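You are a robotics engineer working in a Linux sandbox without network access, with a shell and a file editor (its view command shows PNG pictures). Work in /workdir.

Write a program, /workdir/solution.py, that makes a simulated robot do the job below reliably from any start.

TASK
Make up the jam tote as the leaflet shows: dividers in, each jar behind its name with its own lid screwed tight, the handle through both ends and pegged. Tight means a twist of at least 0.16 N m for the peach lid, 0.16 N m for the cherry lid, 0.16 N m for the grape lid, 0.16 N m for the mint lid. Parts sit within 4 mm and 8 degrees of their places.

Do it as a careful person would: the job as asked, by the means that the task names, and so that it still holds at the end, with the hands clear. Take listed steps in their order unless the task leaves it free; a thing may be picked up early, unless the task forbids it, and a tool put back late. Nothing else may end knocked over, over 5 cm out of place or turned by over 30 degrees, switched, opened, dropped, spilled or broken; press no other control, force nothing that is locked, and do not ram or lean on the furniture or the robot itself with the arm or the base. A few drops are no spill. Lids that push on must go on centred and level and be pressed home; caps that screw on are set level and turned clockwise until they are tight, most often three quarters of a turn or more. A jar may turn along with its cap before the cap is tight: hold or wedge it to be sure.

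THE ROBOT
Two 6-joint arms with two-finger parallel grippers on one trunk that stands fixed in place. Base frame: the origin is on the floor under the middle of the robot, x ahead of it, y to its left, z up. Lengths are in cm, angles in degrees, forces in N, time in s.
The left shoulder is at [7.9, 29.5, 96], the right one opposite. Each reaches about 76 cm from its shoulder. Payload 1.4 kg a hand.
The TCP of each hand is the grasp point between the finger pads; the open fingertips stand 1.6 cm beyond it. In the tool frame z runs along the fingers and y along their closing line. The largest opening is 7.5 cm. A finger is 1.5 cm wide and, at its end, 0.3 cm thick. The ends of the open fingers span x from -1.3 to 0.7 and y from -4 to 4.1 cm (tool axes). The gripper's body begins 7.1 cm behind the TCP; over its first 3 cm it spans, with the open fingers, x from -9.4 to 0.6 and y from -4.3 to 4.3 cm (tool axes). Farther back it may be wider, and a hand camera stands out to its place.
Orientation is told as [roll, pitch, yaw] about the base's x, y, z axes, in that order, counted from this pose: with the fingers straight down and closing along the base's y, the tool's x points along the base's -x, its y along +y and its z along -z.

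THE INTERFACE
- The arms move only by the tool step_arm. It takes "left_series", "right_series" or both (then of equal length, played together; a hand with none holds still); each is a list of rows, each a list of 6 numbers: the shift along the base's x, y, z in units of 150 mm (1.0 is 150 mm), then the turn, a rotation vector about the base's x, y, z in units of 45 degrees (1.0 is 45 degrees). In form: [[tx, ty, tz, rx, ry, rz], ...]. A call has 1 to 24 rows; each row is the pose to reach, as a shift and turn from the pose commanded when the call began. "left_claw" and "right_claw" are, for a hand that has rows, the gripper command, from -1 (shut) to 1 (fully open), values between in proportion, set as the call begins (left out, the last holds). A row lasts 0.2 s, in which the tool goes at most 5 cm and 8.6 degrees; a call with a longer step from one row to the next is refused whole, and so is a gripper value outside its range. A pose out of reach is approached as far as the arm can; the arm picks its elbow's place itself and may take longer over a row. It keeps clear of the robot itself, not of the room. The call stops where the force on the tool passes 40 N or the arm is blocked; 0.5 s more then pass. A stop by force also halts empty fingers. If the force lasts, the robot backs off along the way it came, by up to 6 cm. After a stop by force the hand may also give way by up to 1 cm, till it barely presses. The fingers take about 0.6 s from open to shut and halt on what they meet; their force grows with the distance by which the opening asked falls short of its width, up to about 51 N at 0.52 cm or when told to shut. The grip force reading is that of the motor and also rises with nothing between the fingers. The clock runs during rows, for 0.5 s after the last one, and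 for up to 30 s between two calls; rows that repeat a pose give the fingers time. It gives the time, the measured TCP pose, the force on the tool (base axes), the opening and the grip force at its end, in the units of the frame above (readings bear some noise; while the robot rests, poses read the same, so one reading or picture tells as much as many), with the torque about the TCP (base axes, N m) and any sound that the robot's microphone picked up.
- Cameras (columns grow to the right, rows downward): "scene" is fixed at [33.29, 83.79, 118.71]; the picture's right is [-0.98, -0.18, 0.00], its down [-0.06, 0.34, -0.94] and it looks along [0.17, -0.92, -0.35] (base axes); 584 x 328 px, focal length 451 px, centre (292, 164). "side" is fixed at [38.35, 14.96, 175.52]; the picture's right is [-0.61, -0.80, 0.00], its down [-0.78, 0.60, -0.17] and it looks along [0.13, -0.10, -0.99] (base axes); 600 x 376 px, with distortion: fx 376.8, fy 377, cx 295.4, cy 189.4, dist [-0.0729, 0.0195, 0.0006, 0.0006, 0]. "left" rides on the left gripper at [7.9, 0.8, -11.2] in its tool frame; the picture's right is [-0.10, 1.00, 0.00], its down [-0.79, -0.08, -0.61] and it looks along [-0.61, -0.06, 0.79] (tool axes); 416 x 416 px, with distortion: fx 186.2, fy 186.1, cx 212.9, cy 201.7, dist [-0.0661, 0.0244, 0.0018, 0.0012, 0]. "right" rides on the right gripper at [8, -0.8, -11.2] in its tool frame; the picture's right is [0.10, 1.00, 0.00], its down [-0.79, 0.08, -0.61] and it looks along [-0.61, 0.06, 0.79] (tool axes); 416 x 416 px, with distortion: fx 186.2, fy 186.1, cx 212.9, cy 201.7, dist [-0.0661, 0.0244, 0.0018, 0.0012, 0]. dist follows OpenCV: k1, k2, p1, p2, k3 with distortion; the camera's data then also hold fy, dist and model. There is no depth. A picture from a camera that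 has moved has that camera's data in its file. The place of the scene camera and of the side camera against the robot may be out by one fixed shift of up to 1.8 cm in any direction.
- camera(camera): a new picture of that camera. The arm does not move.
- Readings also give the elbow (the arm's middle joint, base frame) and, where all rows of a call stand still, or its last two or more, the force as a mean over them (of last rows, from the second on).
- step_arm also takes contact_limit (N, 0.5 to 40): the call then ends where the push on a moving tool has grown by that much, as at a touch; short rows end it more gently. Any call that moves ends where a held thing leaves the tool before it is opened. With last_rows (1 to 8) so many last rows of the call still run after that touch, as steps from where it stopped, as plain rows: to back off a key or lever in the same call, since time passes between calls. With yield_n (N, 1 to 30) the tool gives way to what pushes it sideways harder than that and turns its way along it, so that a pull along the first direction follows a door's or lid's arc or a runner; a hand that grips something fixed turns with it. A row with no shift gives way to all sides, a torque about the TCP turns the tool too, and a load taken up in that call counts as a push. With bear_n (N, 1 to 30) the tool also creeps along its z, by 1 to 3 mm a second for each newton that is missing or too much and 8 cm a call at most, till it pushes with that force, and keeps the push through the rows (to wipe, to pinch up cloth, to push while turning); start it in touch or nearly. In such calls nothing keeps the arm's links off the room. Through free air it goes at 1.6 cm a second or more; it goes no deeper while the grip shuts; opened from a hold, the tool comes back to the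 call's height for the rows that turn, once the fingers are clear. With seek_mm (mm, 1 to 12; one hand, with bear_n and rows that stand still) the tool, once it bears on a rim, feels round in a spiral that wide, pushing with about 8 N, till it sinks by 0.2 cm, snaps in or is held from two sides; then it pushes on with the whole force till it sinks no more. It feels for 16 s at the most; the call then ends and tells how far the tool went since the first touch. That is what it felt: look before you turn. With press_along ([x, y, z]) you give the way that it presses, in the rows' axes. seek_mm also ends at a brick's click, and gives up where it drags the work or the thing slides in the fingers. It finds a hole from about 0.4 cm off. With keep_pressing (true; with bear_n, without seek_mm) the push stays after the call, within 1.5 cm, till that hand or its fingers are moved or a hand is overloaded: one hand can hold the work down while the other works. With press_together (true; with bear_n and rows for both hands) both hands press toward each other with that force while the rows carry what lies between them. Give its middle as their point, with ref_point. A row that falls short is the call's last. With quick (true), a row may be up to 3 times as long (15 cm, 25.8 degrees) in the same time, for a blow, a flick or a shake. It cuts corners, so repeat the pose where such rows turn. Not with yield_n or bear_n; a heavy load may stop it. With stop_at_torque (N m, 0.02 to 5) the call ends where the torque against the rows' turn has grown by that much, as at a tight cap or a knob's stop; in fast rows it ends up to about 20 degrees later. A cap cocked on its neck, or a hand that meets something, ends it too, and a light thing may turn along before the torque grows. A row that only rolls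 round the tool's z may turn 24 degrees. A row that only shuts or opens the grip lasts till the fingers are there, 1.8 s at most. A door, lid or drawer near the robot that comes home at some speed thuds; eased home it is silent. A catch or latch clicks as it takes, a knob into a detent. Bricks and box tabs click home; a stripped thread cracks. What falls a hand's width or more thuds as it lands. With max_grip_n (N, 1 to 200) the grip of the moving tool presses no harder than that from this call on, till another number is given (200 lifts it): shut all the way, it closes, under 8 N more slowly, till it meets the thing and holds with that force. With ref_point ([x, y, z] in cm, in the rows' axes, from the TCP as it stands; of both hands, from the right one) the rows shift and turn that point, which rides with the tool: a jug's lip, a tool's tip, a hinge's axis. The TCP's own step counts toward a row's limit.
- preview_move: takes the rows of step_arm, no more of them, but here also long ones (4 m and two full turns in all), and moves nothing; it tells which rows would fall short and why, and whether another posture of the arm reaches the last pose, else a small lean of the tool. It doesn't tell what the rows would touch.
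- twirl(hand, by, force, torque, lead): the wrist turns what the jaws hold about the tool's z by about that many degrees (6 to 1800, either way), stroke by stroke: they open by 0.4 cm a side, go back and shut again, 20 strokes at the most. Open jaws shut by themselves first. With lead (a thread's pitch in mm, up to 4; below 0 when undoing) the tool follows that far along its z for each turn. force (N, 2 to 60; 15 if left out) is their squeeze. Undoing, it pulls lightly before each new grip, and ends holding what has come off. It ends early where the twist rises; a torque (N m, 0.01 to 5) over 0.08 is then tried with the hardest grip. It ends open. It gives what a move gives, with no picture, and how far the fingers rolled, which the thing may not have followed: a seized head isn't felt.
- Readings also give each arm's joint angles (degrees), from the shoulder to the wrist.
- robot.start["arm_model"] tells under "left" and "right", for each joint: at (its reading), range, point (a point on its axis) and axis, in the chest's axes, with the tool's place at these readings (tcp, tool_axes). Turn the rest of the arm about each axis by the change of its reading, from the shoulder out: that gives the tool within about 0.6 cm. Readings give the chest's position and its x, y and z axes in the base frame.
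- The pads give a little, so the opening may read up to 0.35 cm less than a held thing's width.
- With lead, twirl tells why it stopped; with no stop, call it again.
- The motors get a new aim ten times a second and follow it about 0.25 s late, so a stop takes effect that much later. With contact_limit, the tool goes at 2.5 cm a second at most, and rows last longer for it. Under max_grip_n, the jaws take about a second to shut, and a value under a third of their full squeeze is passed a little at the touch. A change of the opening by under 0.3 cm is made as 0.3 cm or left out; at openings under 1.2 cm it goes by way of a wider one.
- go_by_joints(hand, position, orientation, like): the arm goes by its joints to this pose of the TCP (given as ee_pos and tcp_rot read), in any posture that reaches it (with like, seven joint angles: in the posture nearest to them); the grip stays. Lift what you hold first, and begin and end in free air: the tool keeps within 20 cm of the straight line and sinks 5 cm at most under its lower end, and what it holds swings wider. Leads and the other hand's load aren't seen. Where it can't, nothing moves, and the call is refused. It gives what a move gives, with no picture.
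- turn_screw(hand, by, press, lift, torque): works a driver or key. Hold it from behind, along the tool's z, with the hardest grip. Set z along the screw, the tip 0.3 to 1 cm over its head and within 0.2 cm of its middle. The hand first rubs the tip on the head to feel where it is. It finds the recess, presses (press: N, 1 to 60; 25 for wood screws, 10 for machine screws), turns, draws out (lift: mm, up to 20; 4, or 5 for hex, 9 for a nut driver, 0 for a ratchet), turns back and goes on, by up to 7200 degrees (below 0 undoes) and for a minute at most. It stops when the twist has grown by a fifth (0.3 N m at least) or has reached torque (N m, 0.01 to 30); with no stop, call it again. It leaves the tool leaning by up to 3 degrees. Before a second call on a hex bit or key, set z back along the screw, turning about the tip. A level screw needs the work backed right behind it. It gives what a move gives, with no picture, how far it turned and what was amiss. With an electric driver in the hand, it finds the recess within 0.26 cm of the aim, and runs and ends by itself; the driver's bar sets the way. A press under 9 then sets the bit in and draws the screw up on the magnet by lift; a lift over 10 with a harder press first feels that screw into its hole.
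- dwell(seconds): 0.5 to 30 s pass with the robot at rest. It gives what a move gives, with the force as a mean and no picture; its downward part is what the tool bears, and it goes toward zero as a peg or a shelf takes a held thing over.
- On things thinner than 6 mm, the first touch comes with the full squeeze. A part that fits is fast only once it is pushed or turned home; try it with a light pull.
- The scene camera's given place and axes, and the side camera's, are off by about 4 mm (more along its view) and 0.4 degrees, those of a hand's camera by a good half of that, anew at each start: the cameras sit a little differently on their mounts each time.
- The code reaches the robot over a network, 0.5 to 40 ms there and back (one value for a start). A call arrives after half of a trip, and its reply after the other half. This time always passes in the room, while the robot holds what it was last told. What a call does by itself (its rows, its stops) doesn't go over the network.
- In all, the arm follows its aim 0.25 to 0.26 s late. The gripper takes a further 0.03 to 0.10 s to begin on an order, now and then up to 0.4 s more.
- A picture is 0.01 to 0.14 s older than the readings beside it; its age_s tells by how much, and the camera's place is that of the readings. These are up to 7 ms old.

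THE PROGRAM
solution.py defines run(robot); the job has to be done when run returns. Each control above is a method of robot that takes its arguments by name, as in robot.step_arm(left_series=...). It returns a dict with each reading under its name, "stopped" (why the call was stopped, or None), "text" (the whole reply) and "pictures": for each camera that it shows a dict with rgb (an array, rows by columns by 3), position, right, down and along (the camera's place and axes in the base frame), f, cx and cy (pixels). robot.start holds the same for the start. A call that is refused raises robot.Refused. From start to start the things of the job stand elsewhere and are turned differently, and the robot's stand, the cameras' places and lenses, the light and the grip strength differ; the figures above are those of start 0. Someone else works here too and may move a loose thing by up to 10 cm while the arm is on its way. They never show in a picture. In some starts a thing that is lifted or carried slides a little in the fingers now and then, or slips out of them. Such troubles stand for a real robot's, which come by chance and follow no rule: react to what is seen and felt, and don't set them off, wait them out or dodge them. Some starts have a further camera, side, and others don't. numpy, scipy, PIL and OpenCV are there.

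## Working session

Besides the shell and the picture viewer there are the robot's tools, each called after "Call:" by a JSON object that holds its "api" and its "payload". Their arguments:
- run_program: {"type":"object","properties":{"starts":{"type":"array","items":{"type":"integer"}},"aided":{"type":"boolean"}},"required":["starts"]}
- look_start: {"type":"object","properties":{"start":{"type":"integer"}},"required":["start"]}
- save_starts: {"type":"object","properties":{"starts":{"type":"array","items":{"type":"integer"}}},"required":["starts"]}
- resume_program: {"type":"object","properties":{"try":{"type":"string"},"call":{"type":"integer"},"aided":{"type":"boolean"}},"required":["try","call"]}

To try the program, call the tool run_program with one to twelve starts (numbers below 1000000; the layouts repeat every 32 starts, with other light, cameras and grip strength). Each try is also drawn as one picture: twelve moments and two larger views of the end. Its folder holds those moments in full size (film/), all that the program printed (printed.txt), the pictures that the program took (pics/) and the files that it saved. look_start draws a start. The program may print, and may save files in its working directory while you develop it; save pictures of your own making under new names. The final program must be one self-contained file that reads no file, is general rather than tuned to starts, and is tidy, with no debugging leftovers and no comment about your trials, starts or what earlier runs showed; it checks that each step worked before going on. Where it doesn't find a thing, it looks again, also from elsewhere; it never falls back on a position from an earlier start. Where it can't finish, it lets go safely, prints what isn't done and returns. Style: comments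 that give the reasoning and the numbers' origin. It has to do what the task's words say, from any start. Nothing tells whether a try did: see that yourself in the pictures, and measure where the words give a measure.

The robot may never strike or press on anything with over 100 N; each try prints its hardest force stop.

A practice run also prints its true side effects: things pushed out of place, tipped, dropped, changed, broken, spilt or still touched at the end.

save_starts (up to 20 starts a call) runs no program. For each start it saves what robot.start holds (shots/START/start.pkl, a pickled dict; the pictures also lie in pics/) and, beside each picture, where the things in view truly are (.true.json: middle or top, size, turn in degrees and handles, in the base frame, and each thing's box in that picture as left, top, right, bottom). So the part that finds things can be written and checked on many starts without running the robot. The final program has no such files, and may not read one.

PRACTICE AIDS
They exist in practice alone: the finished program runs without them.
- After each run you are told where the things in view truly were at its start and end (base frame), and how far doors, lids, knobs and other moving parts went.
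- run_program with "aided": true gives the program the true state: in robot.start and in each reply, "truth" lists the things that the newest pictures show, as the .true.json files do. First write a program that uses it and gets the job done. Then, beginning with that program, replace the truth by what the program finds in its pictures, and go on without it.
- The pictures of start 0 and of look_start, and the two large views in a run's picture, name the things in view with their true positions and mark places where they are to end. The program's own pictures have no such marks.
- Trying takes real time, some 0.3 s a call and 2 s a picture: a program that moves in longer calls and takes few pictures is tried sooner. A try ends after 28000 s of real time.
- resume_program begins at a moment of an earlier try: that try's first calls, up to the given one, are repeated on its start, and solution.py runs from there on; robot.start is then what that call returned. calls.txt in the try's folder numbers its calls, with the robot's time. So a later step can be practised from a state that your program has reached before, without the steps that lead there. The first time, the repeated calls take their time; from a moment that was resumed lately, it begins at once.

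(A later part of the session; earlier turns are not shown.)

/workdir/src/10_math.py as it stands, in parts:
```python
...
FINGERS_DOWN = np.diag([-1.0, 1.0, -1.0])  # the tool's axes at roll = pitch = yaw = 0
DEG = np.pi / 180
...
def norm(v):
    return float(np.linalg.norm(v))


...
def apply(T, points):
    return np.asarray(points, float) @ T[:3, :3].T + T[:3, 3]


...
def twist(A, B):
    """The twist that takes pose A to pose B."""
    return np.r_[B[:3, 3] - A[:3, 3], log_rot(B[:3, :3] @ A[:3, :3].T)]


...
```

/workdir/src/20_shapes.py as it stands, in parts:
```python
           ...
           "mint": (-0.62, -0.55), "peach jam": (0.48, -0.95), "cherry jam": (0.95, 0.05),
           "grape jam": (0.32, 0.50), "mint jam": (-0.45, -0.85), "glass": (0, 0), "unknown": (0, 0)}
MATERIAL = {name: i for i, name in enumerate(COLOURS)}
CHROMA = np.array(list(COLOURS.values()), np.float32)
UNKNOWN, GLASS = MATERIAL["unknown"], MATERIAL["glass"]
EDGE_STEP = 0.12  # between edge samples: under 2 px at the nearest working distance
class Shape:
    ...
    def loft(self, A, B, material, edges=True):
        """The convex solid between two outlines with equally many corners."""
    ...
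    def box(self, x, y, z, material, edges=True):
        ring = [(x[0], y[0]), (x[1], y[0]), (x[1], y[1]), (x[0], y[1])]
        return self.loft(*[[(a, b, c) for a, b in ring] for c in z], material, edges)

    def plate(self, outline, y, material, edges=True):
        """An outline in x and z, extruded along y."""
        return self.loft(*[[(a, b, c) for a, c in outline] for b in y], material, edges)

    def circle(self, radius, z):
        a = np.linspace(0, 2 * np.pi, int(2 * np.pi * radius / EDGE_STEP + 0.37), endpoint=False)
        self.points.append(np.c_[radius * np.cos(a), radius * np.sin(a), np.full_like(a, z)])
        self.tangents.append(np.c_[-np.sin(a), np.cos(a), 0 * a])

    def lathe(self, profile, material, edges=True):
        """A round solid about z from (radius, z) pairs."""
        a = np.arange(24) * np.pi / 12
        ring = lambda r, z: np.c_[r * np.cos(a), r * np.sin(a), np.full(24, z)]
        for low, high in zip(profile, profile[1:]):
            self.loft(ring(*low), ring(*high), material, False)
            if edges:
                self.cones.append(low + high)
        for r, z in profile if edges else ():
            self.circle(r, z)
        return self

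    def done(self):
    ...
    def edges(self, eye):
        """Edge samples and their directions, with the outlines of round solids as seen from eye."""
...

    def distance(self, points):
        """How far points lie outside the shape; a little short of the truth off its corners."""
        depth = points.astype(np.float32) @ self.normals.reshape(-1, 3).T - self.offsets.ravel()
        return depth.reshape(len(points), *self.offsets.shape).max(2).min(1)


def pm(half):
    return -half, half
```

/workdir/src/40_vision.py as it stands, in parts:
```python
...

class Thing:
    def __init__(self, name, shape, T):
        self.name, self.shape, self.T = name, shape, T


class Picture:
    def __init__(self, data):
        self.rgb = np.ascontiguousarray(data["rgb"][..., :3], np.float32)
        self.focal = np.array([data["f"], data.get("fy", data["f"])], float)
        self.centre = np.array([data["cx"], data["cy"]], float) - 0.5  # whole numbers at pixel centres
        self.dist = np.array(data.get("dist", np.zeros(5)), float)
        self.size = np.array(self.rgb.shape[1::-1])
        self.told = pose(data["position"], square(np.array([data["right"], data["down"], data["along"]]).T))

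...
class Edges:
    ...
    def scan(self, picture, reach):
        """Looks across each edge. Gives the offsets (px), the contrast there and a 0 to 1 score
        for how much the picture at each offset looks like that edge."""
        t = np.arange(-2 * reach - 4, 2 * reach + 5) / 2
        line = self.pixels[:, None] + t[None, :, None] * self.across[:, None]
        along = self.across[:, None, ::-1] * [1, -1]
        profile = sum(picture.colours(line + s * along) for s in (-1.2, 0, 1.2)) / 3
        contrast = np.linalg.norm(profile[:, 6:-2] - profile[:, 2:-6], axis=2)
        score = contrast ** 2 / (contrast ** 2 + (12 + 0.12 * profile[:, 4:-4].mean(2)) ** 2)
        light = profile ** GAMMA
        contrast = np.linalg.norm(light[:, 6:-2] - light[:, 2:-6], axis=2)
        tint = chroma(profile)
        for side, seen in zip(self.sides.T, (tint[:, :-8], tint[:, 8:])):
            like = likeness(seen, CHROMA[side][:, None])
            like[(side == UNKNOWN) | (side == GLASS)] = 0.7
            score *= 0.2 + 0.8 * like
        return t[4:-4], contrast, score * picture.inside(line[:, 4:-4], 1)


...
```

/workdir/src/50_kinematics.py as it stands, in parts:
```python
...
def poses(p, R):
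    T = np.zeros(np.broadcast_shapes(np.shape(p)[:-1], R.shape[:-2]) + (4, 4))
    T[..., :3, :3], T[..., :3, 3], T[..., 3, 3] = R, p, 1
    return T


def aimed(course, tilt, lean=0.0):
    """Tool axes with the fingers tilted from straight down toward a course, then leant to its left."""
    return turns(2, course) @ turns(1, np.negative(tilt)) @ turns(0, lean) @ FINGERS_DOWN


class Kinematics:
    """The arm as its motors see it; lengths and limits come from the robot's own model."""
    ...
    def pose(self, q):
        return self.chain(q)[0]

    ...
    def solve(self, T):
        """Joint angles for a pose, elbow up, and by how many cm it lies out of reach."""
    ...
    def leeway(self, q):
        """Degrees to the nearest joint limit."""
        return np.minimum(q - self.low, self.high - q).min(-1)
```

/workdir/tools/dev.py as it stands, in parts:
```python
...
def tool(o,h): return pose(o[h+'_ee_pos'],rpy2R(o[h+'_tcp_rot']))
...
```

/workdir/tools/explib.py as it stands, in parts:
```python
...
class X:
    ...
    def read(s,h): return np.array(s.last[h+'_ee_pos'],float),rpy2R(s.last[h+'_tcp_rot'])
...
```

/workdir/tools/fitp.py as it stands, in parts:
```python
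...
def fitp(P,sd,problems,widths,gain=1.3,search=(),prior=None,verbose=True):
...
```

View /workdir/tmp/jam.png

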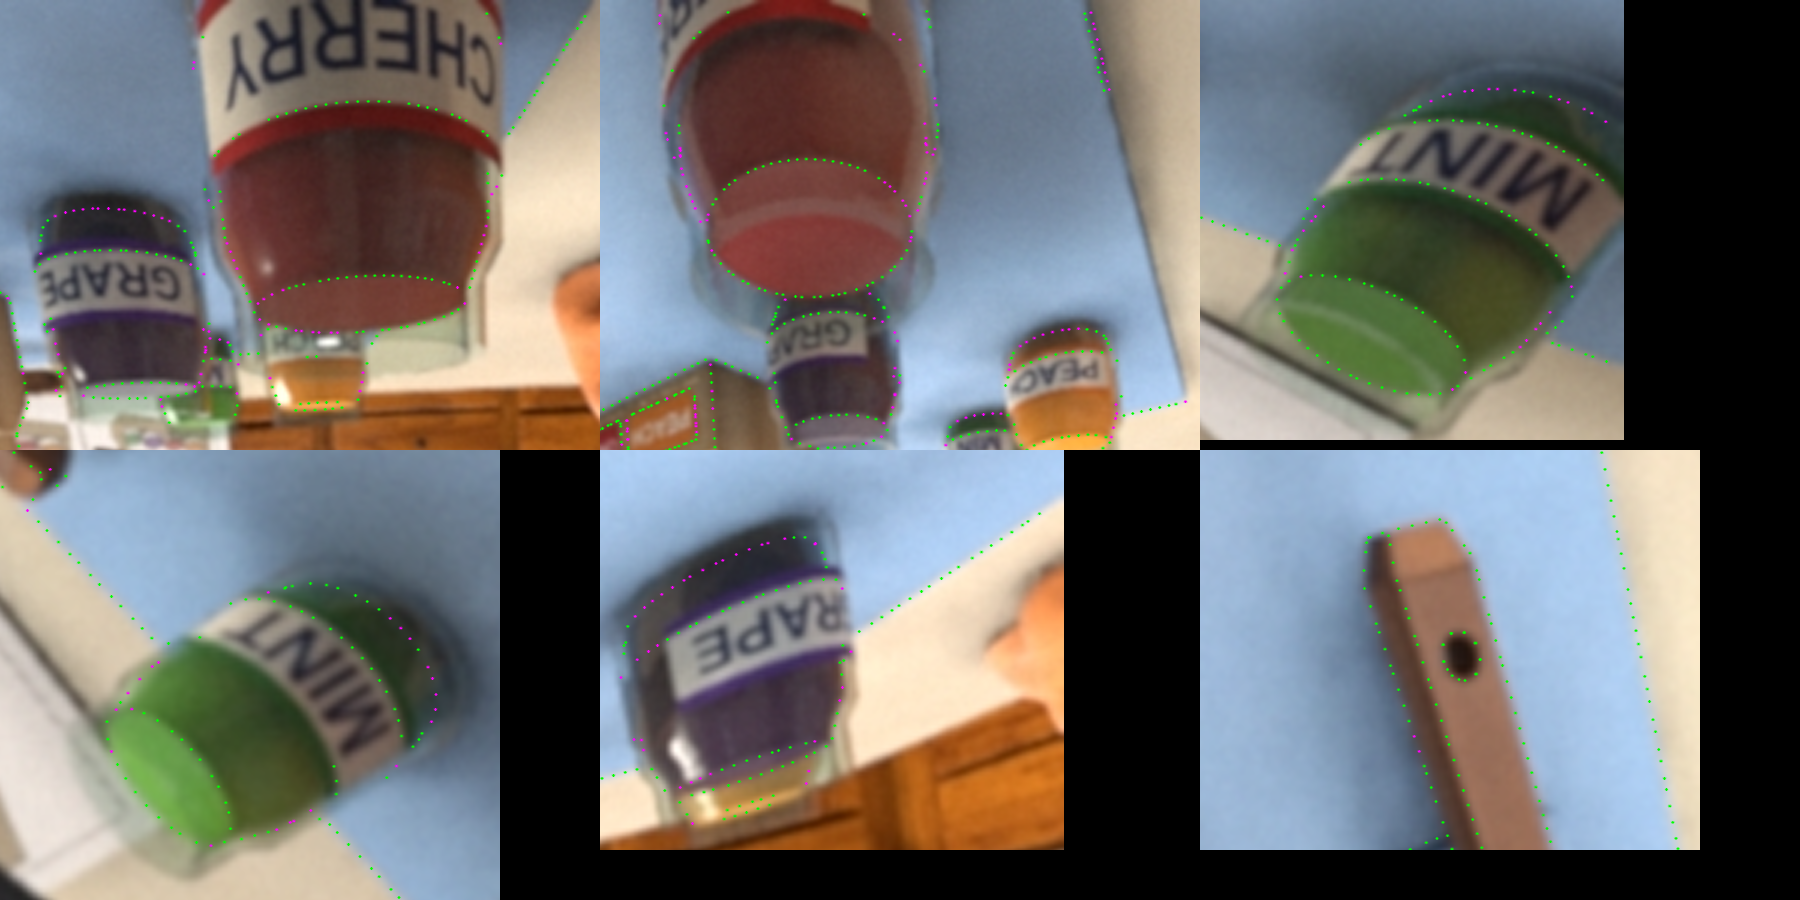

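```bash
cd /workdir; python3 - <<'E'
s=open('src/20_shapes.py').read()
old=s[s.index("    def distance(self, points):"):s.index("def pm(half)")]
new='''    def distance(self, points, reach):
        """How far points lie outside the shape, a little short of the truth off its corners.
        Points farther off than their reach may read as infinitely far."""
        far = np.full(len(points), np.inf)
        near = np.flatnonzero(box_distance(points, self.low.min(0), self.high.max(0)) < reach)
        for normals, offsets, low, high in zip(self.normals, self.offsets, self.low, self.high) if len(near) else ():
            boxed = box_distance(points[near], low, high)
            close = boxed < reach[near]
            k = near[close]
            far[k] = np.minimum(far[k], np.maximum((points[k] @ normals.T - offsets).max(1), boxed[close]))
        return far


def box_distance(points, low, high):
    out = np.maximum(low - points, points - high)
    beyond = np.maximum(out, 0)
    return np.sqrt((beyond * beyond).sum(1)) + np.minimum(out.max(1), 0)


'''
s=s.replace(old,new).replace('"glass": (0, 0), "unknown": (0, 0)}','"unknown": (0, 0)}').replace('UNKNOWN, GLASS = MATERIAL["unknown"], MATERIAL["glass"]','UNKNOWN = MATERIAL["unknown"]')
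open('src/20_shapes.py','w').write(s)
s=open('src/40_vision.py').read()
s=s.replace("like[(side == UNKNOWN) | (side == GLASS)]","like[side == UNKNOWN]")
s=s[:s.index("class Thing:")]+s[s.index("class Picture:"):]
open('src/40_vision.py','w').write(s)
E
cat > src/30_things.py <<'E'


# ---------------------------------------------------------------- the kit
# Sizes were measured in close-up pictures. Each part's origin is the middle of its underside
# (the bar's is its centre); the tote's long side is its y, and its names face -x.

FLAVOURS = ("peach", "cherry", "grape", "mint")  # along the name plates, from +y to -y
CELL_Y = dict(zip(FLAVOURS, (7.95, 2.65, -2.65, -7.95)))
SLOT_Y = (5.3, -5.3)
FLOOR_Z, WALL_Z, POST_Z = 0.6, 3.8, 12.6
POST_IN, POST_OUT = 10.4, 11.2
HOLE_Z = 10.7  # middle of the posts' holes, which are 0.1 wider than the bar on each side
BAR_HALF = np.array([0.7, 13.7, 0.6])
PEG_Y = 11.95  # the bar's peg holes
JAR_R, JAR_H, LID_R, LID_H = 2.2, 5.2, 2.3, 1.2
HEAD_R, SHAFT_R, SHAFT_H, PEG_H = 0.65, 0.25, 1.8, 3.3
DIVIDER_HALF, DIVIDER_T, DIVIDER_H = 2.8, 0.4, 3.2


def tote_shape():
    s = Shape().box(pm(2.45), pm(POST_IN), (0, FLOOR_Z), "wood")
    s.box(pm(2.45), pm(0.2), (FLOOR_Z, WALL_Z), "wood")
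    for k in (-1, 1):
        end = (k * POST_IN, k * POST_OUT)
        s.plate([(-3.25, 0), (3.25, 0), (3.25, WALL_Z), (1.8, 5), (-1.8, 5), (-3.25, WALL_Z)], end, "wood")
        for z in ((5, HOLE_Z - 0.7), (HOLE_Z + 0.7, POST_Z)):
            s.box(pm(1.8), end, z, "wood")
        for x in ((-1.8, -0.8), (0.8, 1.8)):
            s.box(x, end, (HOLE_Z - 0.7, HOLE_Z + 0.7), "wood")
        s.box((k * 2.88, k * 3.25), pm(POST_IN), (0, WALL_Z), "wood")
        for y in ((-POST_IN, -5.6), pm(5.0), (5.6, POST_IN)):  # the slots lie between these
            s.box((k * 2.45, k * 2.88), y, (FLOOR_Z, WALL_Z), "wood")
    for flavour, y in zip(FLAVOURS, (7.8, 2.6, -2.6, -7.8)):
        s.box((-3.26, -3.25), (y - 2.35, y + 2.35), (0.87, 3.06), flavour)
    return s.done()


def board_shape():
    """The board, origin on its top, with the peg block, the divider stands and the bar's rests."""
    s = Shape().box(pm(16.93), pm(26.43), (-0.8, 0), "board")
    s.box((-11.7, -9.3), (-9.6, -2.4), (0, 2.0), "wood")
    for y, k in itertools.product((2.5, 7.5), (-1, 1)):
        s.box((-12.5, -8.5), (y + k * 0.42, y + k * 0.8), (0, 0.97), "board")
    for y in (-12.5, 4.5):
        s.box((9.8, 13.2), (y - 0.5, y + 0.5), (0, 1.2), "board")
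    return s.done()


def bar_shape():
    ring = lambda w, y, h: [(-w, y, -h), (w, y, -h), (w, y, h), (-w, y, h)]
    w, tip, h = BAR_HALF
    s = Shape().loft(ring(w, 0.55 - tip, h), ring(w, tip - 0.55, h), "walnut")
    for k in (-1, 1):
        s.loft(ring(w, k * (tip - 0.55), h), ring(w - 0.2, k * tip, h - 0.2), "walnut")
        for z in (-h, h):
            s.lathe([(0.34, z - 0.003), (0.34, z + 0.003)], "unknown", False, (0, k * PEG_Y))
            s.circle(0.34, z, (0, k * PEG_Y))
    return s.done()


def jar_shape(flavour):
    """What shows of a jar: the glass is too faint, so the jam inside and the label's borders."""
    s = Shape().lathe([(1.86, 0.4), (1.99, 0.8), (1.99, 3.35), (1.65, 4.42)], flavour + " jam")
    s.lathe([(JAR_R, 1.45), (JAR_R, 2.75)], "unknown", False)
    s.circle(JAR_R, 1.45)
    s.circle(JAR_R, 2.75)
    return s.done()


TOTE, BOARD, BAR = tote_shape(), board_shape(), bar_shape()
DIVIDER = Shape().box(pm(DIVIDER_HALF), pm(DIVIDER_T / 2), (0, DIVIDER_H), "walnut").done()
PEG = Shape().lathe([(SHAFT_R, 0), (SHAFT_R, SHAFT_H)], "peg").lathe([(0.645, SHAFT_H), (0.645, 3.23)], "peg").done()
JARS = {f: jar_shape(f) for f in FLAVOURS}
GLASS = Shape().lathe([(JAR_R, 0), (JAR_R, 3.65), (1.95, 4.2), (1.95, JAR_H)], "unknown").done()
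LIDS = {f: Shape().lathe([(2.26, 0), (2.26, LID_H)], f).done() for f in FLAVOURS}

# ---------------------------------------------------------------- the gripper
# A finger's sections, measured with the other hand's camera: tool z, back edge x, and the inner
# and outer face's y beyond the pad. Its front edge, toward the camera, is straight.

FINGER_FRONT = 0.63
FINGER_SECTIONS = np.array([(1.45, -0.48, 0.0, 0.31), (0.2, -1.62, 0.0, 0.53), (-1.2, -2.87, 0.08, 0.76),
                            (-2.8, -4.29, 0.17, 1.41), (-4.3, -6.01, 0.26, 2.03), (-5.5, -8.67, 0.33, 2.51)])
WIDEST = 7.5


def finger_shape(k):
    s = Shape()
    rings = [[(back, k * inner, z), (FINGER_FRONT, k * inner, z), (FINGER_FRONT, k * outer, z), (back, k * outer, z)]
             for z, back, inner, outer in FINGER_SECTIONS]
    for a, b in zip(rings, rings[1:]):
        s.loft(a, b, "grey")
    return s.done()


def finger_balls():
    """Balls (x, y, z, radius) that fill the finger on the +y side; points mark its edges."""
    balls = []
    for z in (1.55, 1.2, 0.8, 0.4, 0.0, -0.5, -1.1, -1.8, -2.6, -3.5, -4.5, -5.5, -6.4):
        back, inner, outer = (np.interp(-z, -FINGER_SECTIONS[:, 0], c) for c in FINGER_SECTIONS.T[1:])
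        r = (outer - inner) / 2 * (z < 1.5)
        n = int((FINGER_FRONT - back - 2 * r) / (0.3 + r)) + 2
        balls += [(x, (inner + outer) / 2, z, r) for x in np.linspace(back + r, FINGER_FRONT - r, n)]
        balls += [(x, outer, z, 0) for x in (back, FINGER_FRONT)]
    return np.array(balls)


FINGERS = {k: finger_shape(k) for k in (-1, 1)}
PALM = Shape().box((-9.4, 0.8), pm(6.5), (-9, -5.52), "grey").box((-7.4, -1.4), pm(3), (-20, -9), "grey").done()
FINGER_BALLS = finger_balls()
# The body (as the robot's description gives it), its motor, and the camera on its stalk.
BODY_BALLS = np.array([(x, y, -8.4, 1.9) for x in np.linspace(-8, -0.8, 4) for y in np.linspace(-3.1, 3.1, 4)]
                      + [(-4.4, 0, z, 3.3) for z in (-11, -14, -17)]
                      + [(x, 0, -11 - 0.2 * x, 1.0) for x in (0, 2, 4, 6)] + [(9.6, 0, -12.7, 2.4)])


def hand_balls(gap):
    finger = FINGER_BALLS + (0, gap / 2, 0, 0)
    return np.vstack([finger, finger * (1, -1, 1, 1), BODY_BALLS])
E
python3 - <<'E'
s=open('/workdir/src/20_shapes.py').read()
s=s.replace('''    def circle(self, radius, z):''','''    def circle(self, radius, z, at=(0, 0)):''').replace("self.points.append(np.c_[radius * np.cos(a), radius * np.sin(a), np.full_like(a, z)])","self.points.append(np.c_[at[0] + radius * np.cos(a), at[1] + radius * np.sin(a), np.full_like(a, z)])")
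s=s.replace("def lathe(self, profile, material, edges=True):","def lathe(self, profile, material, edges=True, at=(0, 0)):").replace("np.c_[r * np.cos(a), r * np.sin(a), np.full(24, z)]","np.c_[at[0] + r * np.cos(a), at[1] + r * np.sin(a), np.full(24, z)]")
open('/workdir/src/20_shapes.py','w').write(s)
E
cat > tmp/feas.py <<'E'
exec(open('/workdir/tools/dev.py').read())
st=pickle.load(open('shots/0/start.pkl','rb')); KK={h:Kinematics(st,h) for h in('left','right')}
def clear(Ts,balls,scene):
    W=(np.einsum('nij,mj->nmi',Ts[:,:3,:3],balls[:,:3])+Ts[:,None,:3,3]).reshape(-1,3); r=np.tile(balls[:,3],len(Ts)); d=np.full(len(W),9.)
    for s,T in scene: d=np.minimum(d,s.distance(apply(inv(T),W),r+1)-r)
    return d.reshape(len(Ts),-1).min(1)
def runs(C,ok):
    out=[];i=0
    while i<len(C):
        if ok[i]:
            j=i
            while j+1<len(C) and ok[j+1]: j+=1
            out.append((C[i],C[j])); i=j
        i+=1
    return out
if __name__=='__main__':
  X=float(sys.argv[1]); C=np.arange(-170,171,5)
  for y0 in(6,-9):
    TT=pose((X,y0,74.8))
    for f in FLAVOURS:
        sc=[(TOTE,TT),(BOARD,pose((56,y0,74.8)))]+[(GLASS,TT@pose((0,CELL_Y[g],.6))) for g in FLAVOURS if g!=f]
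        for h,K in KK.items():
            res=[]
            for th in range(-30,70,5):
                R=aimed(C,th); t=th*DEG
                corner=np.array([np.clip(.07+th*.02,-.45,.6),0,1.55])
                low=max(1.55*np.cos(t)+.63*np.sin(t),1.55*np.cos(t)-.48*np.sin(t))
                p=apply(TT,(0,CELL_Y[f],4.95))-R@corner; p[:,2]=74.8+4.95+low
                Ts=poses(p,R); q,_=K.solve(Ts); ok=K.leeway(q)>4
                if ok.any():
                    ok[ok]=clear(Ts[ok],hand_balls(5.0),sc)>0.03
                    res+=[(b-a,th,a,b) for a,b in runs(C,ok)]
            res.sort(reverse=True); print(y0,f,h,' '.join(f'{th}:[{a},{b}]' for w,th,a,b in res[:5]))
E
export OMP_NUM_THREADS=1; time python3 tmp/feas.py 56; python3 tmp/feas.py 51.5
```

```text
6 peach left 45:[-100,-75] 40:[-100,-75] 25:[-100,-75] 20:[-95,-70] 15:[-90,-65]
6 peach right 55:[50,70] 50:[50,70] 60:[60,70] 45:[50,55] 65:[70,70]
6 cherry left 35:[-95,50] 30:[-95,45] 25:[-90,40] 20:[-75,30] 40:[-45,50]
6 cherry right 55:[-15,75] 50:[-10,75] 45:[0,75] 40:[10,65] 60:[-15,20]
6 grape left 55:[-75,35] 50:[-75,35] 45:[-75,35] 40:[-75,35] 35:[-75,30]
6 grape right 35:[-5,75] 55:[-25,35] 50:[-25,35] 40:[-15,45] 45:[-20,35]
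6 mint left 60:[-70,-45] 50:[-75,-50] 45:[-75,-50] 55:[-70,-50] 40:[-80,-60]
6 mint right 65:[75,95] 60:[75,95] 55:[75,95] 50:[75,95] 45:[75,95]
-9 peach left 65:[-95,-75] 60:[-95,-75] 55:[-95,-75] 50:[-95,-75] 45:[-90,-75]
-9 peach right 50:[50,75] 45:[50,75] 55:[50,70] 40:[60,80] 35:[65,85]
-9 cherry left 55:[-35,20] 50:[-35,15] 40:[-45,5] 35:[-60,-10] 45:[-35,10]
-9 cherry right 40:[-45,75] 35:[-40,75] 55:[-35,75] 50:[-35,75] 45:[-35,75]
-9 grape left 55:[-75,5] 50:[-75,0] 45:[-70,-10] 60:[-75,-30] 60:[-20,10]
-9 grape right 35:[-55,95] 30:[-55,95] 25:[-55,95] 20:[-50,90] 40:[-55,45]
-9 mint left 60:[-70,-45] 55:[-70,-50] 50:[-55,-50] 65:[-50,-50] 65:[-70,-70]
-9 mint right 10:[60,120] 15:[65,110] 20:[70,105] 25:[75,105] 40:[75,100]
6 peach left 0:[-130,-55] 5:[-125,-55] 10:[-120,-60] 15:[-115,-65] -5:[-130,-80]
6 peach right 50:[50,75] 45:[50,75] 55:[50,70] 60:[45,60] 40:[60,75]
6 cherry left 15:[-135,85] 20:[-130,80] 25:[-125,70] 30:[-120,70] 35:[-115,65]
6 cherry right 55:[-20,75] 50:[-20,75] 45:[-15,75] 40:[-10,75] 35:[0,75]
6 grape left 20:[-105,45] 15:[-100,35] 35:[-75,50] 40:[-75,45] 30:[-70,50]
6 grape right 35:[-25,100] 30:[-20,90] 25:[-10,80] 40:[-30,45] 55:[-35,35]
6 mint left 35:[-100,-65] 60:[-70,-45] 50:[-75,-50] 45:[-75,-50] 30:[-95,-70]
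6 mint right 65:[75,105] 60:[75,105] 55:[75,105] 50:[75,105] 45:[75,105]
-9 peach left 65:[-105,-75] 60:[-105,-75] 55:[-105,-75] 50:[-105,-75] 45:[-105,-75]
-9 peach right 35:[65,105] 30:[70,105] 50:[50,75] 45:[50,75] 25:[75,100]
-9 cherry left 35:[-90,15] 30:[-80,5] 40:[-45,20] 55:[-35,25] 50:[-35,25]
-9 cherry right 15:[-80,135] 20:[-70,125] 35:[-60,75] 25:[-65,70] 30:[-60,70]
-9 grape left 55:[-75,15] 50:[-75,10] 45:[-75,5] 40:[-75,-5] 35:[-70,-15]
-9 grape right 15:[-90,135] 20:[-85,130] 25:[-70,130] 35:[-75,115] 30:[-70,120]
-9 mint left 60:[-70,-45] 50:[-75,-50] 55:[-70,-50] 45:[-70,-50] 65:[-55,-50]
-9 mint right 0:[50,130] 5:[55,125] -5:[65,130] 10:[60,120] 15:[65,115]
real	0m2.134s
user	0m2.022s
sys	0m0.068s
```

```bash
cd /workdir
python3 - <<'E'
exec(open('/workdir/tools/dev.py').read())
L=pickle.load(open('runs/008_start0/log.pkl','rb')); st=L[0][2]; K=Kinematics(st,'left'); prev=None
for i,(n,a,o) in enumerate(L[1:]):
    if n!='step_arm' or 'left_series' not in a: continue
    q=K.solve(tool(o,'left'))[0]; qc=K.solve(pose(*a['cmd']['left']))[0]
    if prev is not None and 4<i<135 and i%1==0: print(i,a['tag'],len(a['left_series']),'dq',q-prev,'lag',qc-q)
    prev=q
E
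```

```text
5 ramp1 1 dq [-0.01  0.01 -0.02  0.01 -0.01 -0.01] lag [-0.13  1.43 -0.83 -0.76 -0.46 -0.56]
6 ramp1 1 dq [ 0.04  0.03 -0.06 -0.02  0.12  0.04] lag [-0.17  1.51 -0.78 -0.74 -0.57 -0.61]
7 ramp1 1 dq [-0.03  0.26  0.06 -0.06 -0.07 -0.02] lag [-0.14  1.34 -0.83 -0.67 -0.5  -0.58]
8 ramp1 1 dq [0. 0. 0. 0. 0. 0.] lag [-0.14  1.44 -0.83 -0.67 -0.5  -0.58]
9 ramp1 1 dq [ 0.01  0.04  0.02  0.03  0.05 -0.02] lag [-0.15  1.5  -0.86 -0.7  -0.55 -0.57]
10 ramp1 1 dq [ 0.01  0.01  0.03 -0.25 -0.03 -0.01] lag [-0.17  1.59 -0.89 -0.45 -0.52 -0.56]
11 ramp1 1 dq [ 0.01  0.22 -0.12  0.11  0.05  0.03] lag [-0.18  1.47 -0.77 -0.55 -0.56 -0.59]
12 ramp1 1 dq [-0.01  0.01 -0.02  0.01 -0.01 -0.01] lag [-0.17  1.56 -0.75 -0.56 -0.56 -0.58]
13 ramp1 1 dq [-0.01  0.02 -0.   -0.01 -0.01 -0.01] lag [-0.16  1.64 -0.74 -0.55 -0.55 -0.57]
14 ramp1 1 dq [-0.03  0.05 -0.01 -0.13 -0.05  0.01] lag [-0.13  1.69 -0.73 -0.42 -0.5  -0.58]
15 ramp1 1 dq [-0.01  0.32 -0.01  0.04 -0.02 -0.03] lag [-0.12  1.47 -0.72 -0.46 -0.48 -0.55]
16 ramp1 1 dq [-0.02  0.07  0.05 -0.02  0.02 -0.05] lag [-0.1   1.5  -0.77 -0.44 -0.5  -0.5 ]
17 ramp1 1 dq [ 0.01 -0.01  0.07 -0.09  0.07  0.1 ] lag [-0.11  1.61 -0.84 -0.36 -0.57 -0.6 ]
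18 ramp1 1 dq [ 0.    0.03 -0.05  0.05 -0.06 -0.08] lag [-0.11  1.68 -0.79 -0.4  -0.51 -0.51]
19 ramp1 1 dq [-0.02  0.23 -0.09 -0.02 -0.01  0.03] lag [-0.09  1.55 -0.7  -0.38 -0.5  -0.54]
20 mid1 2 dq [ 0.01 -0.11  0.04 -0.03 -0.03  0.04] lag [-0.1  -0.04 -0.73 -0.35 -0.47 -0.58]
21 pulse1 0 3 dq [ 0.   -0.01 -0.05  0.06  0.    0.  ] lag [-0.1  -0.03 -0.69 -0.42 -0.47 -0.58]
22 pulse1 -0.2 3 dq [ 0.01 -0.02  0.02 -0.04  0.1   0.02] lag [-0.11 -0.01 -0.71 -0.38 -0.57 -0.6 ]
23 pulse1 -0.4 3 dq [-0.01  0.01 -0.04  0.03 -0.01 -0.01] lag [-0.1  -0.01 -0.67 -0.41 -0.56 -0.59]
24 pulse1 -0.6 3 dq [-0.05 -0.03  0.07 -0.09 -0.13 -0.1 ] lag [-0.05  0.02 -0.74 -0.31 -0.44 -0.49]
25 pulse1 -0.8 3 dq [ 0.02  0.02 -0.06  0.03  0.01  0.02] lag [-0.07 -0.01 -0.68 -0.35 -0.45 -0.51]
26 pulse1 -1.0 3 dq [ 0.02  0.   -0.05  0.04  0.01  0.01] lag [-0.09 -0.01 -0.63 -0.39 -0.46 -0.52]
27 pulse1 -1.3 3 dq [-0.    0.07 -0.2   0.13 -0.   -0.  ] lag [-0.09 -0.07 -0.43 -0.52 -0.46 -0.52]
28 pulse1 -1.6 3 dq [ 0.02 -0.13  0.19 -0.2   0.06  0.05] lag [-0.1   0.05 -0.61 -0.32 -0.52 -0.57]
29 pulse1 0 3 dq [-0.04  0.06 -0.08  0.07 -0.12 -0.05] lag [-0.06 -0.11 -0.54 -0.39 -0.41 -0.52]
30 pulse1 0.2 3 dq [-0.02 -0.03  0.08 -0.08  0.08 -0.01] lag [-0.04  0.03 -0.62 -0.31 -0.48 -0.51]
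31 pulse1 0.4 3 dq [ 0.01  0.02 -0.03  0.01  0.    0.01] lag [-0.04  0.01 -0.58 -0.32 -0.49 -0.52]
32 pulse1 0.6 3 dq [-0.   -0.05  0.08 -0.03 -0.   -0.  ] lag [-0.04  0.06 -0.67 -0.29 -0.49 -0.52]
33 pulse1 0.8 3 dq [0. 0. 0. 0. 0. 0.] lag [-0.04  0.06 -0.67 -0.29 -0.49 -0.52]
34 pulse1 1.0 3 dq [-0.02  0.15 -0.09  0.05 -0.01  0.02] lag [-0.02 -0.1  -0.58 -0.34 -0.48 -0.54]
35 pulse1 1.3 3 dq [ 0.    0.06  0.02  0.02  0.04 -0.02] lag [-0.02 -0.16 -0.6  -0.36 -0.52 -0.52]
36 pulse1 1.6 3 dq [ 0.09  0.35  0.05 -0.04 -0.06  0.04] lag [-0.11 -0.41 -0.65 -0.32 -0.46 -0.56]
37  2 dq [-0.06  0.   -1.74 -0.05 -0.03 -0.06] lag [-0.05 -0.31 -1.9  -0.26 -0.43 -0.5 ]
38  2 dq [ 0.05  0.03  1.19 -0.13  0.08  0.02] lag [-0.1  -0.34 -0.09 -0.13 -0.52 -0.52]
39 ramp2 1 dq [ 0.04 -0.01  0.03 -0.02  0.02  0.03] lag [-0.14 -0.33 -0.12 -0.11 -0.54 -0.55]
40 ramp2 1 dq [-0.02 -0.    0.03 -0.02 -0.01 -0.01] lag [-0.12 -0.32 -0.05 -0.09 -0.53 -0.54]
41 ramp2 1 dq [-0.01 -0.02  0.03 -0.01 -0.   -0.  ] lag [-0.11 -0.3   0.02 -0.08 -0.53 -0.54]
42 ramp2 1 dq [-0.08  0.04 -0.05  0.04 -0.08  0.  ] lag [-0.03 -0.35  0.17 -0.13 -0.44 -0.54]
43 ramp2 1 dq [-0.01 -0.02  0.03 -0.01 -0.   -0.01] lag [-0.02 -0.33  0.24 -0.12 -0.44 -0.53]
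44 ramp2 1 dq [-0.01 -0.02  0.03 -0.01 -0.   -0.01] lag [-0.02 -0.3   0.31 -0.1  -0.44 -0.53]
45 ramp2 1 dq [ 0.03  0.    0.02 -0.03  0.02  0.02] lag [-0.05 -0.31  0.38 -0.07 -0.45 -0.55]
46 ramp2 1 dq [-0.02 -0.01  0.01 -0.   -0.01 -0.01] lag [-0.03 -0.3   0.47 -0.07 -0.44 -0.54]
47 ramp2 1 dq [ 0.02 -0.02  0.06 -0.04  0.01  0.02] lag [-0.05 -0.28  0.52 -0.03 -0.46 -0.55]
48 ramp2 1 dq [-0.03 -0.04  0.33 -0.05 -0.03 -0.09] lag [-0.02 -0.24  0.28  0.02 -0.42 -0.46]
49 ramp2 1 dq [ 0.01  0.06 -0.09  0.13  0.04 -0.02] lag [-0.03 -0.3   0.48 -0.11 -0.46 -0.44]
50 ramp2 1 dq [-0.02 -0.03  0.08 -0.07  0.05  0.07] lag [-0.01 -0.27  0.5  -0.04 -0.51 -0.51]
51 ramp2 1 dq [-0.01  0.06  0.08  0.11 -0.06  0.  ] lag [-0.01 -0.33  0.52 -0.15 -0.45 -0.51]
52 ramp2 1 dq [-0.01 -0.02  0.03 -0.01 -0.   -0.01] lag [-0.   -0.31  0.58 -0.14 -0.45 -0.51]
53 ramp2 1 dq [ 0.03 -0.03  0.09 -0.07  0.02  0.03] lag [-0.03 -0.28  0.59 -0.07 -0.47 -0.54]
54 ramp2 1 dq [-0.01  0.08  0.15  0.12 -0.02 -0.03] lag [-0.02 -0.36  0.54 -0.19 -0.45 -0.5 ]
55 mid2 2 dq [ 0.02  0.03 -0.08  0.07 -0.05 -0.07] lag [-0.04 -0.39 -0.28 -0.25 -0.4  -0.43]
56 pulse2 0 3 dq [-0.   -0.08  0.18 -0.19 -0.04  0.02] lag [-0.04 -0.31 -0.01 -0.06 -0.36 -0.46]
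57 pulse2 -0.2 3 dq [-0.09 -0.02  0.03 -0.02  0.01  0.01] lag [ 0.05 -0.29  0.06 -0.05 -0.37 -0.47]
58 pulse2 -0.4 3 dq [-0.01  0.03 -0.05  0.02 -0.   -0.  ] lag [ 0.06 -0.32  0.11 -0.07 -0.37 -0.47]
59 pulse2 -0.6 3 dq [ 0.01 -0.03  0.05 -0.02  0.    0.  ] lag [ 0.05 -0.29  0.06 -0.05 -0.37 -0.47]
60 pulse2 -0.8 3 dq [-0.02 -0.01  0.01 -0.   -0.01 -0.01] lag [ 0.07 -0.28 -0.06 -0.05 -0.36 -0.46]
61 pulse2 -1.0 3 dq [ 0.01  0.02 -0.05  0.03  0.    0.01] lag [ 0.06 -0.29 -0.01 -0.08 -0.36 -0.46]
62 pulse2 -1.3 3 dq [ 0.01 -0.08 -0.2  -0.04 -0.04 -0.05] lag [ 0.05 -0.22  0.19 -0.03 -0.33 -0.41]
63 pulse2 -1.6 3 dq [-0.03 -0.01 -0.02  0.02  0.04  0.06] lag [ 0.08 -0.2  -0.09 -0.05 -0.37 -0.47]
64 pulse2 0 3 dq [0.12 0.11 0.06 0.13 0.09 0.01] lag [-0.05 -0.31 -0.15 -0.18 -0.46 -0.48]
65 pulse2 0.2 3 dq [-0.1  -0.03  0.04 -0.02 -0.   -0.  ] lag [ 0.06 -0.28  0.1  -0.16 -0.46 -0.48]
66 pulse2 0.4 3 dq [ 0.03 -0.    0.01 -0.01  0.02  0.02] lag [ 0.03 -0.28  0.1  -0.15 -0.47 -0.5 ]
67 pulse2 0.6 3 dq [ 0.02 -0.01  0.05 -0.01 -0.08  0.01] lag [ 0.01 -0.27  0.04 -0.14 -0.39 -0.51]
68 pulse2 0.8 3 dq [-0.08  0.01  0.36 -0.14 -0.   -0.05] lag [ 0.08 -0.28 -0.32 -0.   -0.39 -0.46]
69 pulse2 1.0 3 dq [ 0.01 -0.06  0.3   0.1  -0.01 -0.01] lag [ 0.08 -0.22 -0.32 -0.1  -0.38 -0.45]
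70 pulse2 1.3 3 dq [ 0.02  0.06  0.23  0.05 -0.01 -0.  ] lag [ 0.06 -0.27 -0.26 -0.15 -0.37 -0.45]
71 pulse2 1.6 3 dq [ 0.04 -0.05  1.12 -0.08  0.02  0.08] lag [ 0.02 -0.23 -1.08 -0.07 -0.39 -0.52]
72  2 dq [ 0.08  0.08 -1.66 -1.89 -0.03 -0.13] lag [-0.06 -0.31 -1.36 -1.18 -0.36 -0.4 ]
73  2 dq [-0.02 -0.09  0.09  0.53  0.08  0.06] lag [-0.04 -0.22 -1.45  1.29 -0.44 -0.45]
74 ramp3 1 dq [-0.01 -0.02  0.03 -0.01 -0.   -0.  ] lag [-0.03 -0.2  -1.48  1.3  -0.44 -0.45]
75 ramp3 1 dq [ 0.01  0.01 -0.06  0.05  0.    0.  ] lag [-0.04 -0.21 -1.41  1.35 -0.44 -0.45]
76 ramp3 1 dq [-0.06  0.03 -0.24  0.68 -0.05 -0.03] lag [ 0.02 -0.24 -1.17  0.76 -0.39 -0.42]
77 ramp3 1 dq [-0.02  0.01 -0.13  0.33  0.03  0.  ] lag [ 0.04 -0.24 -1.05  0.53 -0.42 -0.43]
78 ramp3 1 dq [ 0.01 -0.05  0.1  -0.15 -0.03  0.03] lag [ 0.03 -0.2  -1.14  0.78 -0.39 -0.46]
79 ramp3 1 dq [-0.03 -0.   -0.02  0.03 -0.02 -0.02] lag [ 0.06 -0.2  -1.12  0.85 -0.38 -0.44]
80 ramp3 1 dq [ 0.06  0.02 -0.05  0.05 -0.02 -0.03] lag [ 0.   -0.21 -1.07  0.9  -0.35 -0.4 ]
81 ramp3 1 dq [ 0.01  0.02 -0.05  0.03  0.    0.01] lag [-0.   -0.23 -1.02  0.97 -0.35 -0.41]
82 ramp3 1 dq [-0.04 -0.01  0.02 -0.03  0.03  0.05] lag [ 0.04 -0.21 -1.05  1.1  -0.39 -0.46]
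83 ramp3 1 dq [ 0.06  0.05 -0.11  0.41 -0.04 -0.05] lag [-0.02 -0.26 -0.94  0.79 -0.35 -0.4 ]
84 ramp3 1 dq [-0.04  0.01 -0.01  0.08  0.07  0.02] lag [ 0.02 -0.27 -0.93  0.8  -0.42 -0.42]
85 ramp3 1 dq [ 0.   -0.   -0.02  0.02  0.    0.  ] lag [ 0.02 -0.27 -0.92  0.88 -0.42 -0.42]
86 ramp3 1 dq [ 0.   -0.07  0.13 -0.16 -0.04  0.03] lag [ 0.02 -0.2  -1.05  1.14 -0.38 -0.45]
87 ramp3 1 dq [ 0.08  0.07 -0.17  0.44 -0.02 -0.03] lag [-0.07 -0.27 -0.88  0.8  -0.36 -0.42]
88 ramp3 1 dq [-0.01 -0.04  0.06 -0.02 -0.01 -0.01] lag [-0.05 -0.23 -0.94  0.92 -0.35 -0.41]
89 ramp3 1 dq [-0.01  0.03 -0.07  0.04 -0.   -0.  ] lag [-0.05 -0.26 -0.87  0.98 -0.35 -0.4 ]
90 mid3 2 dq [-0.09 -0.   -0.07  0.07  0.    0.01] lag [ 0.04 -0.26 -0.8  -0.19 -0.36 -0.41]
91 pulse3 0 3 dq [-0.   -0.04  0.06 -0.12 -0.04  0.02] lag [ 0.05 -0.22 -0.87  0.02 -0.32 -0.43]
92 pulse3 -0.2 3 dq [ 0.01 -0.03  0.   -0.02  0.1   0.02] lag [ 0.04 -0.19 -0.87  0.04 -0.41 -0.45]
93 pulse3 -0.4 3 dq [-0.02  0.07 -0.09 -0.04 -0.11 -0.08] lag [ 0.06 -0.26 -0.78  0.08 -0.31 -0.38]
94 pulse3 -0.6 3 dq [ 0.01  0.02 -0.05  0.03  0.    0.01] lag [ 0.05 -0.28 -0.73 -0.05 -0.31 -0.38]
95 pulse3 -0.8 3 dq [-0.02 -0.05 -0.26 -0.03  0.    0.01] lag [ 0.07 -0.22 -0.47 -0.02 -0.31 -0.39]
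96 pulse3 -1.0 3 dq [ 0.12  0.07 -0.11  0.04  0.01  0.01] lag [-0.04 -0.29 -0.36 -0.06 -0.32 -0.4 ]
97 pulse3 -1.3 3 dq [-0.03 -0.06  0.08 -0.36 -0.    0.  ] lag [-0.02 -0.23 -0.45  0.3  -0.32 -0.4 ]
98 pulse3 -1.6 3 dq [ 0.02  0.01 -0.06  0.    0.11  0.03] lag [-0.04 -0.24 -0.39 -0.   -0.43 -0.43]
99 pulse3 0 3 dq [-0.05 -0.06  0.12 -0.14 -0.07 -0.02] lag [ 0.01 -0.18 -0.5   0.04 -0.36 -0.41]
100 pulse3 0.2 3 dq [ 0.06  0.02 -0.05  0.05 -0.02 -0.04] lag [-0.04 -0.2  -0.45 -0.01 -0.33 -0.38]
101 pulse3 0.4 3 dq [-0.04  0.01 -0.02  0.13 -0.02  0.01] lag [-0.   -0.21 -0.43 -0.14 -0.31 -0.39]
102 pulse3 0.6 3 dq [ 0.01  0.02 -0.06  0.13  0.05 -0.02] lag [-0.02 -0.23 -0.37 -0.17 -0.36 -0.37]
103 pulse3 0.8 3 dq [ 0.01 -0.01  0.02 -0.01  0.01  0.01] lag [-0.03 -0.22 -0.39 -0.06 -0.37 -0.38]
104 pulse3 1.0 3 dq [ 0.    0.07 -0.1   0.13  0.    0.05] lag [-0.03 -0.3  -0.29 -0.2  -0.37 -0.43]
105 pulse3 1.3 3 dq [-0.11 -0.06 -0.01  0.55 -0.07 -0.07] lag [ 0.08 -0.24 -0.28 -0.54 -0.29 -0.36]
106 pulse3 1.6 3 dq [ 0.05 -0.    0.05  0.63 -0.    0.01] lag [ 0.03 -0.24 -0.33 -0.77 -0.29 -0.37]
107  2 dq [ 2.78  0.05 -0.1   0.03  0.05  0.07] lag [ 0.25 -0.28 -0.24 -1.59 -0.34 -0.44]
108  2 dq [-2.96 -0.05  0.07 -0.08 -0.13 -0.11] lag [ 0.2  -0.23 -0.31 -1.51 -0.22 -0.33]
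109 ramp0 1 dq [-0.02  0.02 -0.06  0.04 -0.01 -0.02] lag [ 0.22 -0.25 -0.25 -1.55 -0.2  -0.31]
110 ramp0 1 dq [ 0.01  0.02 -0.05  0.03  0.    0.01] lag [ 0.12 -0.27 -0.2  -1.58 -0.21 -0.32]
111 ramp0 1 dq [-0.02 -0.04  0.06 -0.06  0.08 -0.01] lag [ 0.04 -0.23 -0.26 -1.52 -0.29 -0.31]
112 ramp0 1 dq [ 0.   -0.01  0.   -0.02  0.06  0.09] lag [-0.06 -0.22 -0.27 -1.51 -0.34 -0.4 ]
113 ramp0 1 dq [-0.03  0.03 -0.08  0.05 -0.02 -0.03] lag [-0.13 -0.25 -0.19 -1.56 -0.32 -0.37]
114 ramp0 1 dq [-0.02 -0.05  0.09 -0.14 -0.05  0.01] lag [-0.21 -0.21 -0.28 -1.42 -0.28 -0.38]
115 ramp0 1 dq [-0.03  0.04 -0.17  0.14 -0.02 -0.02] lag [-0.28 -0.24 -0.11 -1.57 -0.26 -0.35]
116 ramp0 1 dq [-0.02  0.04 -0.07  0.03 -0.01 -0.01] lag [-0.37 -0.29 -0.04 -1.6  -0.25 -0.34]
117 ramp0 1 dq [-0.01 -0.1   0.18 -0.22  0.05  0.03] lag [-0.46 -0.19 -0.22 -1.38 -0.3  -0.37]
118 ramp0 1 dq [-0.21  0.   -0.    0.   -0.   -0.01] lag [-0.35 -0.19 -0.22 -1.38 -0.3  -0.37]
119 ramp0 1 dq [-0.14  0.07 -0.07  0.01 -0.02 -0.03] lag [-0.32 -0.26 -0.15 -1.39 -0.28 -0.34]
120 ramp0 1 dq [-0.09 -0.03  0.02 -0.07 -0.09 -0.05] lag [-0.33 -0.23 -0.17 -1.32 -0.19 -0.29]
121 ramp0 1 dq [ 0.01 -0.03  0.04 -0.08  0.16  0.11] lag [-0.44 -0.2  -0.21 -1.25 -0.35 -0.4 ]
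122 ramp0 1 dq [-0.1   0.03 -0.08  0.07 -0.06 -0.09] lag [-0.44 -0.23 -0.13 -1.32 -0.29 -0.31]
123 ramp0 1 dq [-0.16 -0.04  0.04 -0.08 -0.07 -0.02] lag [-0.38 -0.19 -0.17 -1.24 -0.22 -0.29]
124 ramp0 1 dq [ 0.01  0.09 -0.17 -0.06  0.06  0.05] lag [-0.49 -0.28  0.   -1.18 -0.28 -0.34]
125 mid0 2 dq [ 0.02 -0.07  0.17 -0.3  -0.03 -0.  ] lag [-0.21 -0.21 -0.16 -0.87 -0.25 -0.33]
126 pulse0 0 3 dq [ 0.08 -0.01  0.04 -0.05  0.05  0.07] lag [-0.09 -0.2  -0.2  -0.82 -0.3  -0.4 ]
127 pulse0 -0.2 3 dq [ 0.05  0.03 -0.11  0.11 -0.09 -0.13] lag [-0.04 -0.23 -0.1  -0.93 -0.21 -0.27]
128 pulse0 -0.4 3 dq [ 0.03 -0.01 -0.01  0.01  0.02  0.02] lag [ 0.04 -0.23 -0.09 -0.94 -0.22 -0.3 ]
129 pulse0 -0.6 3 dq [-0.03 -0.    0.01 -0.03  0.04  0.06] lag [ 0.06 -0.22 -0.1  -0.92 -0.27 -0.36]
130 pulse0 -0.8 3 dq [-0.05  0.03 -0.05  0.03 -0.03 -0.04] lag [ 0.01 -0.25 -0.05 -0.95 -0.24 -0.32]
131 pulse0 -1.0 3 dq [ 0.03  0.01 -0.04  0.02  0.02  0.03] lag [-0.02 -0.26 -0.01 -0.97 -0.26 -0.35]
132 pulse0 -1.3 3 dq [ 0.24 -0.02  0.03 -0.02  0.03  0.04] lag [-0.27 -0.24 -0.04 -0.95 -0.28 -0.38]
133 pulse0 -1.6 3 dq [ 0.3   0.05 -0.08  0.06 -0.06 -0.09] lag [-0.26 -0.29  0.03 -1.01 -0.22 -0.3 ]
134 pulse0 0 3 dq [ 0.01 -0.08  0.13 -0.15 -0.03  0.04] lag [ 0.02 -0.2  -0.1  -0.85 -0.19 -0.33]
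```

```bash
cd /workdir; cat > tools/x2.py <<'E'


import pickle
np.set_printoptions(suppress=True,linewidth=200,precision=2)
def rpy2R(r): return Rotation.from_euler('xyz',r,degrees=True).as_matrix()@FINGERS_DOWN
def tool(o,h): return pose(o[h+'_ee_pos'],rpy2R(o[h+'_tcp_rot']))
class X:
    def __init__(s,robot):
        s.r=robot; s.o=robot.start; s.K={h:Kinematics(robot.start,h) for h in('left','right')}
        s.c={h:s.K[h].solve(tool(s.o,h))[0] for h in s.K}; s.log=[('start',{},robot.start)]
    def q(s,h): return s.K[h].solve(tool(s.o,h))[0]
    def rows(s,tag,Q,**kw):
        n=len(next(iter(Q.values())))
        for i in range(0,n,24):
            for h,q in Q.items():
                T0=s.K[h].pose(s.c[h]); kw[h+'_series']=[(twist(T0,T)/([15]*3+[45*DEG]*3)).tolist() for T in s.K[h].pose(np.array(q[i:i+24]))]
                s.c[h]=np.array(q[i:i+24][-1])
            s.o=s.r.step_arm(**kw)
            if s.o['stopped'] or 'reach' in s.o['text']: print('!!',tag,s.o['stopped'],s.o['text'][-300:])
        s.log.append((tag,{h:np.array(q) for h,q in Q.items()},s.o))
    def go(s,tag,G,**kw):
        for n in range(2,80):
            u=np.arange(n+1)/n; u=u*u*(3-2*u); Q={h:s.c[h]+np.outer(u,g-s.c[h]) for h,g in G.items()}
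            if all(norm(x[:3])<4.5 and norm(x[3:])<8*DEG for h in Q for T in [s.K[h].pose(Q[h])] for x in [twist(a,b) for a,b in zip(T,T[1:])]): break
        s.rows(tag,{h:list(q[1:]) for h,q in Q.items()},**kw)
    def save(s): pickle.dump(s.log,open('log.pkl','wb'))
def run(robot):
    x=X(robot); rng=np.random.default_rng(1); S={'left':1,'right':-1}
    def sample(h):
        while 1:
            az=rng.uniform(-12,10)*S[h]; r=rng.uniform(38,66); K=x.K[h]
            q,_=K.solve(pose((6+r*np.cos(az*DEG),K.base[1]+r*np.sin(az*DEG),rng.uniform(93,99)),aimed(az+rng.uniform(-35,35),rng.uniform(0,50))))
            if K.leeway(q)>8 and r<62: return q
    for i in range(22):
        G={h:sample(h) for h in S}; x.go('far',G)
        x.go('near',{h:G[h]+rng.choice([-1,1],6)*[2,4.5,4,4,4,4]*[1,0,1,1,1,1]-[0,4.5,0,0,0,0] for h in S})
    G={h:x.K[h].solve(pose((56,S[h]*16,94),aimed(0,35)))[0] for h in S}; x.go('post',G)
    back=np.array([1.5,-3,-2.5,-3,2.5,2.5])
    for name,prof in(('one',[1,1,0]),('three',[1,1,.5,.15,0]),('slow',[1,1,.6,.4,.27,.15,.07,0])):
        for i in range(12): x.rows('rep '+name,{h:[G[h]+.04*i+back*u for u in prof] for h in S})
    for name,prof in(('one',[1,0]),('three',[1,.5,.15,0])):
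        for i in range(10): x.rows('wrist '+name,{h:[G[h]+(.44+.05*i*np.array([0,0,0,1,1,0]))+back*[0,0,0,1,1,0]*u for u in prof] for h in S})
    h='right'; K=x.K[h]
    for course,tilt in((0,30),(40,45)):
        x.go('above',{h:K.solve(pose((52,-42,88),aimed(course,tilt)))[0]},right_claw=-1)
        for z in(80,77,76,75,74,73,72,71,70,69,68,69,70,71,72,73,75,80,88):
            x.go('press',{h:K.solve(pose((52,-42,z),aimed(course,tilt)))[0]})
            if abs(x.o['right_ft_force'][2])>25: break
    x.save()
E
cat src/10_math.py src/50_kinematics.py tools/x2.py > solution.py
```

```text
(no output)
```

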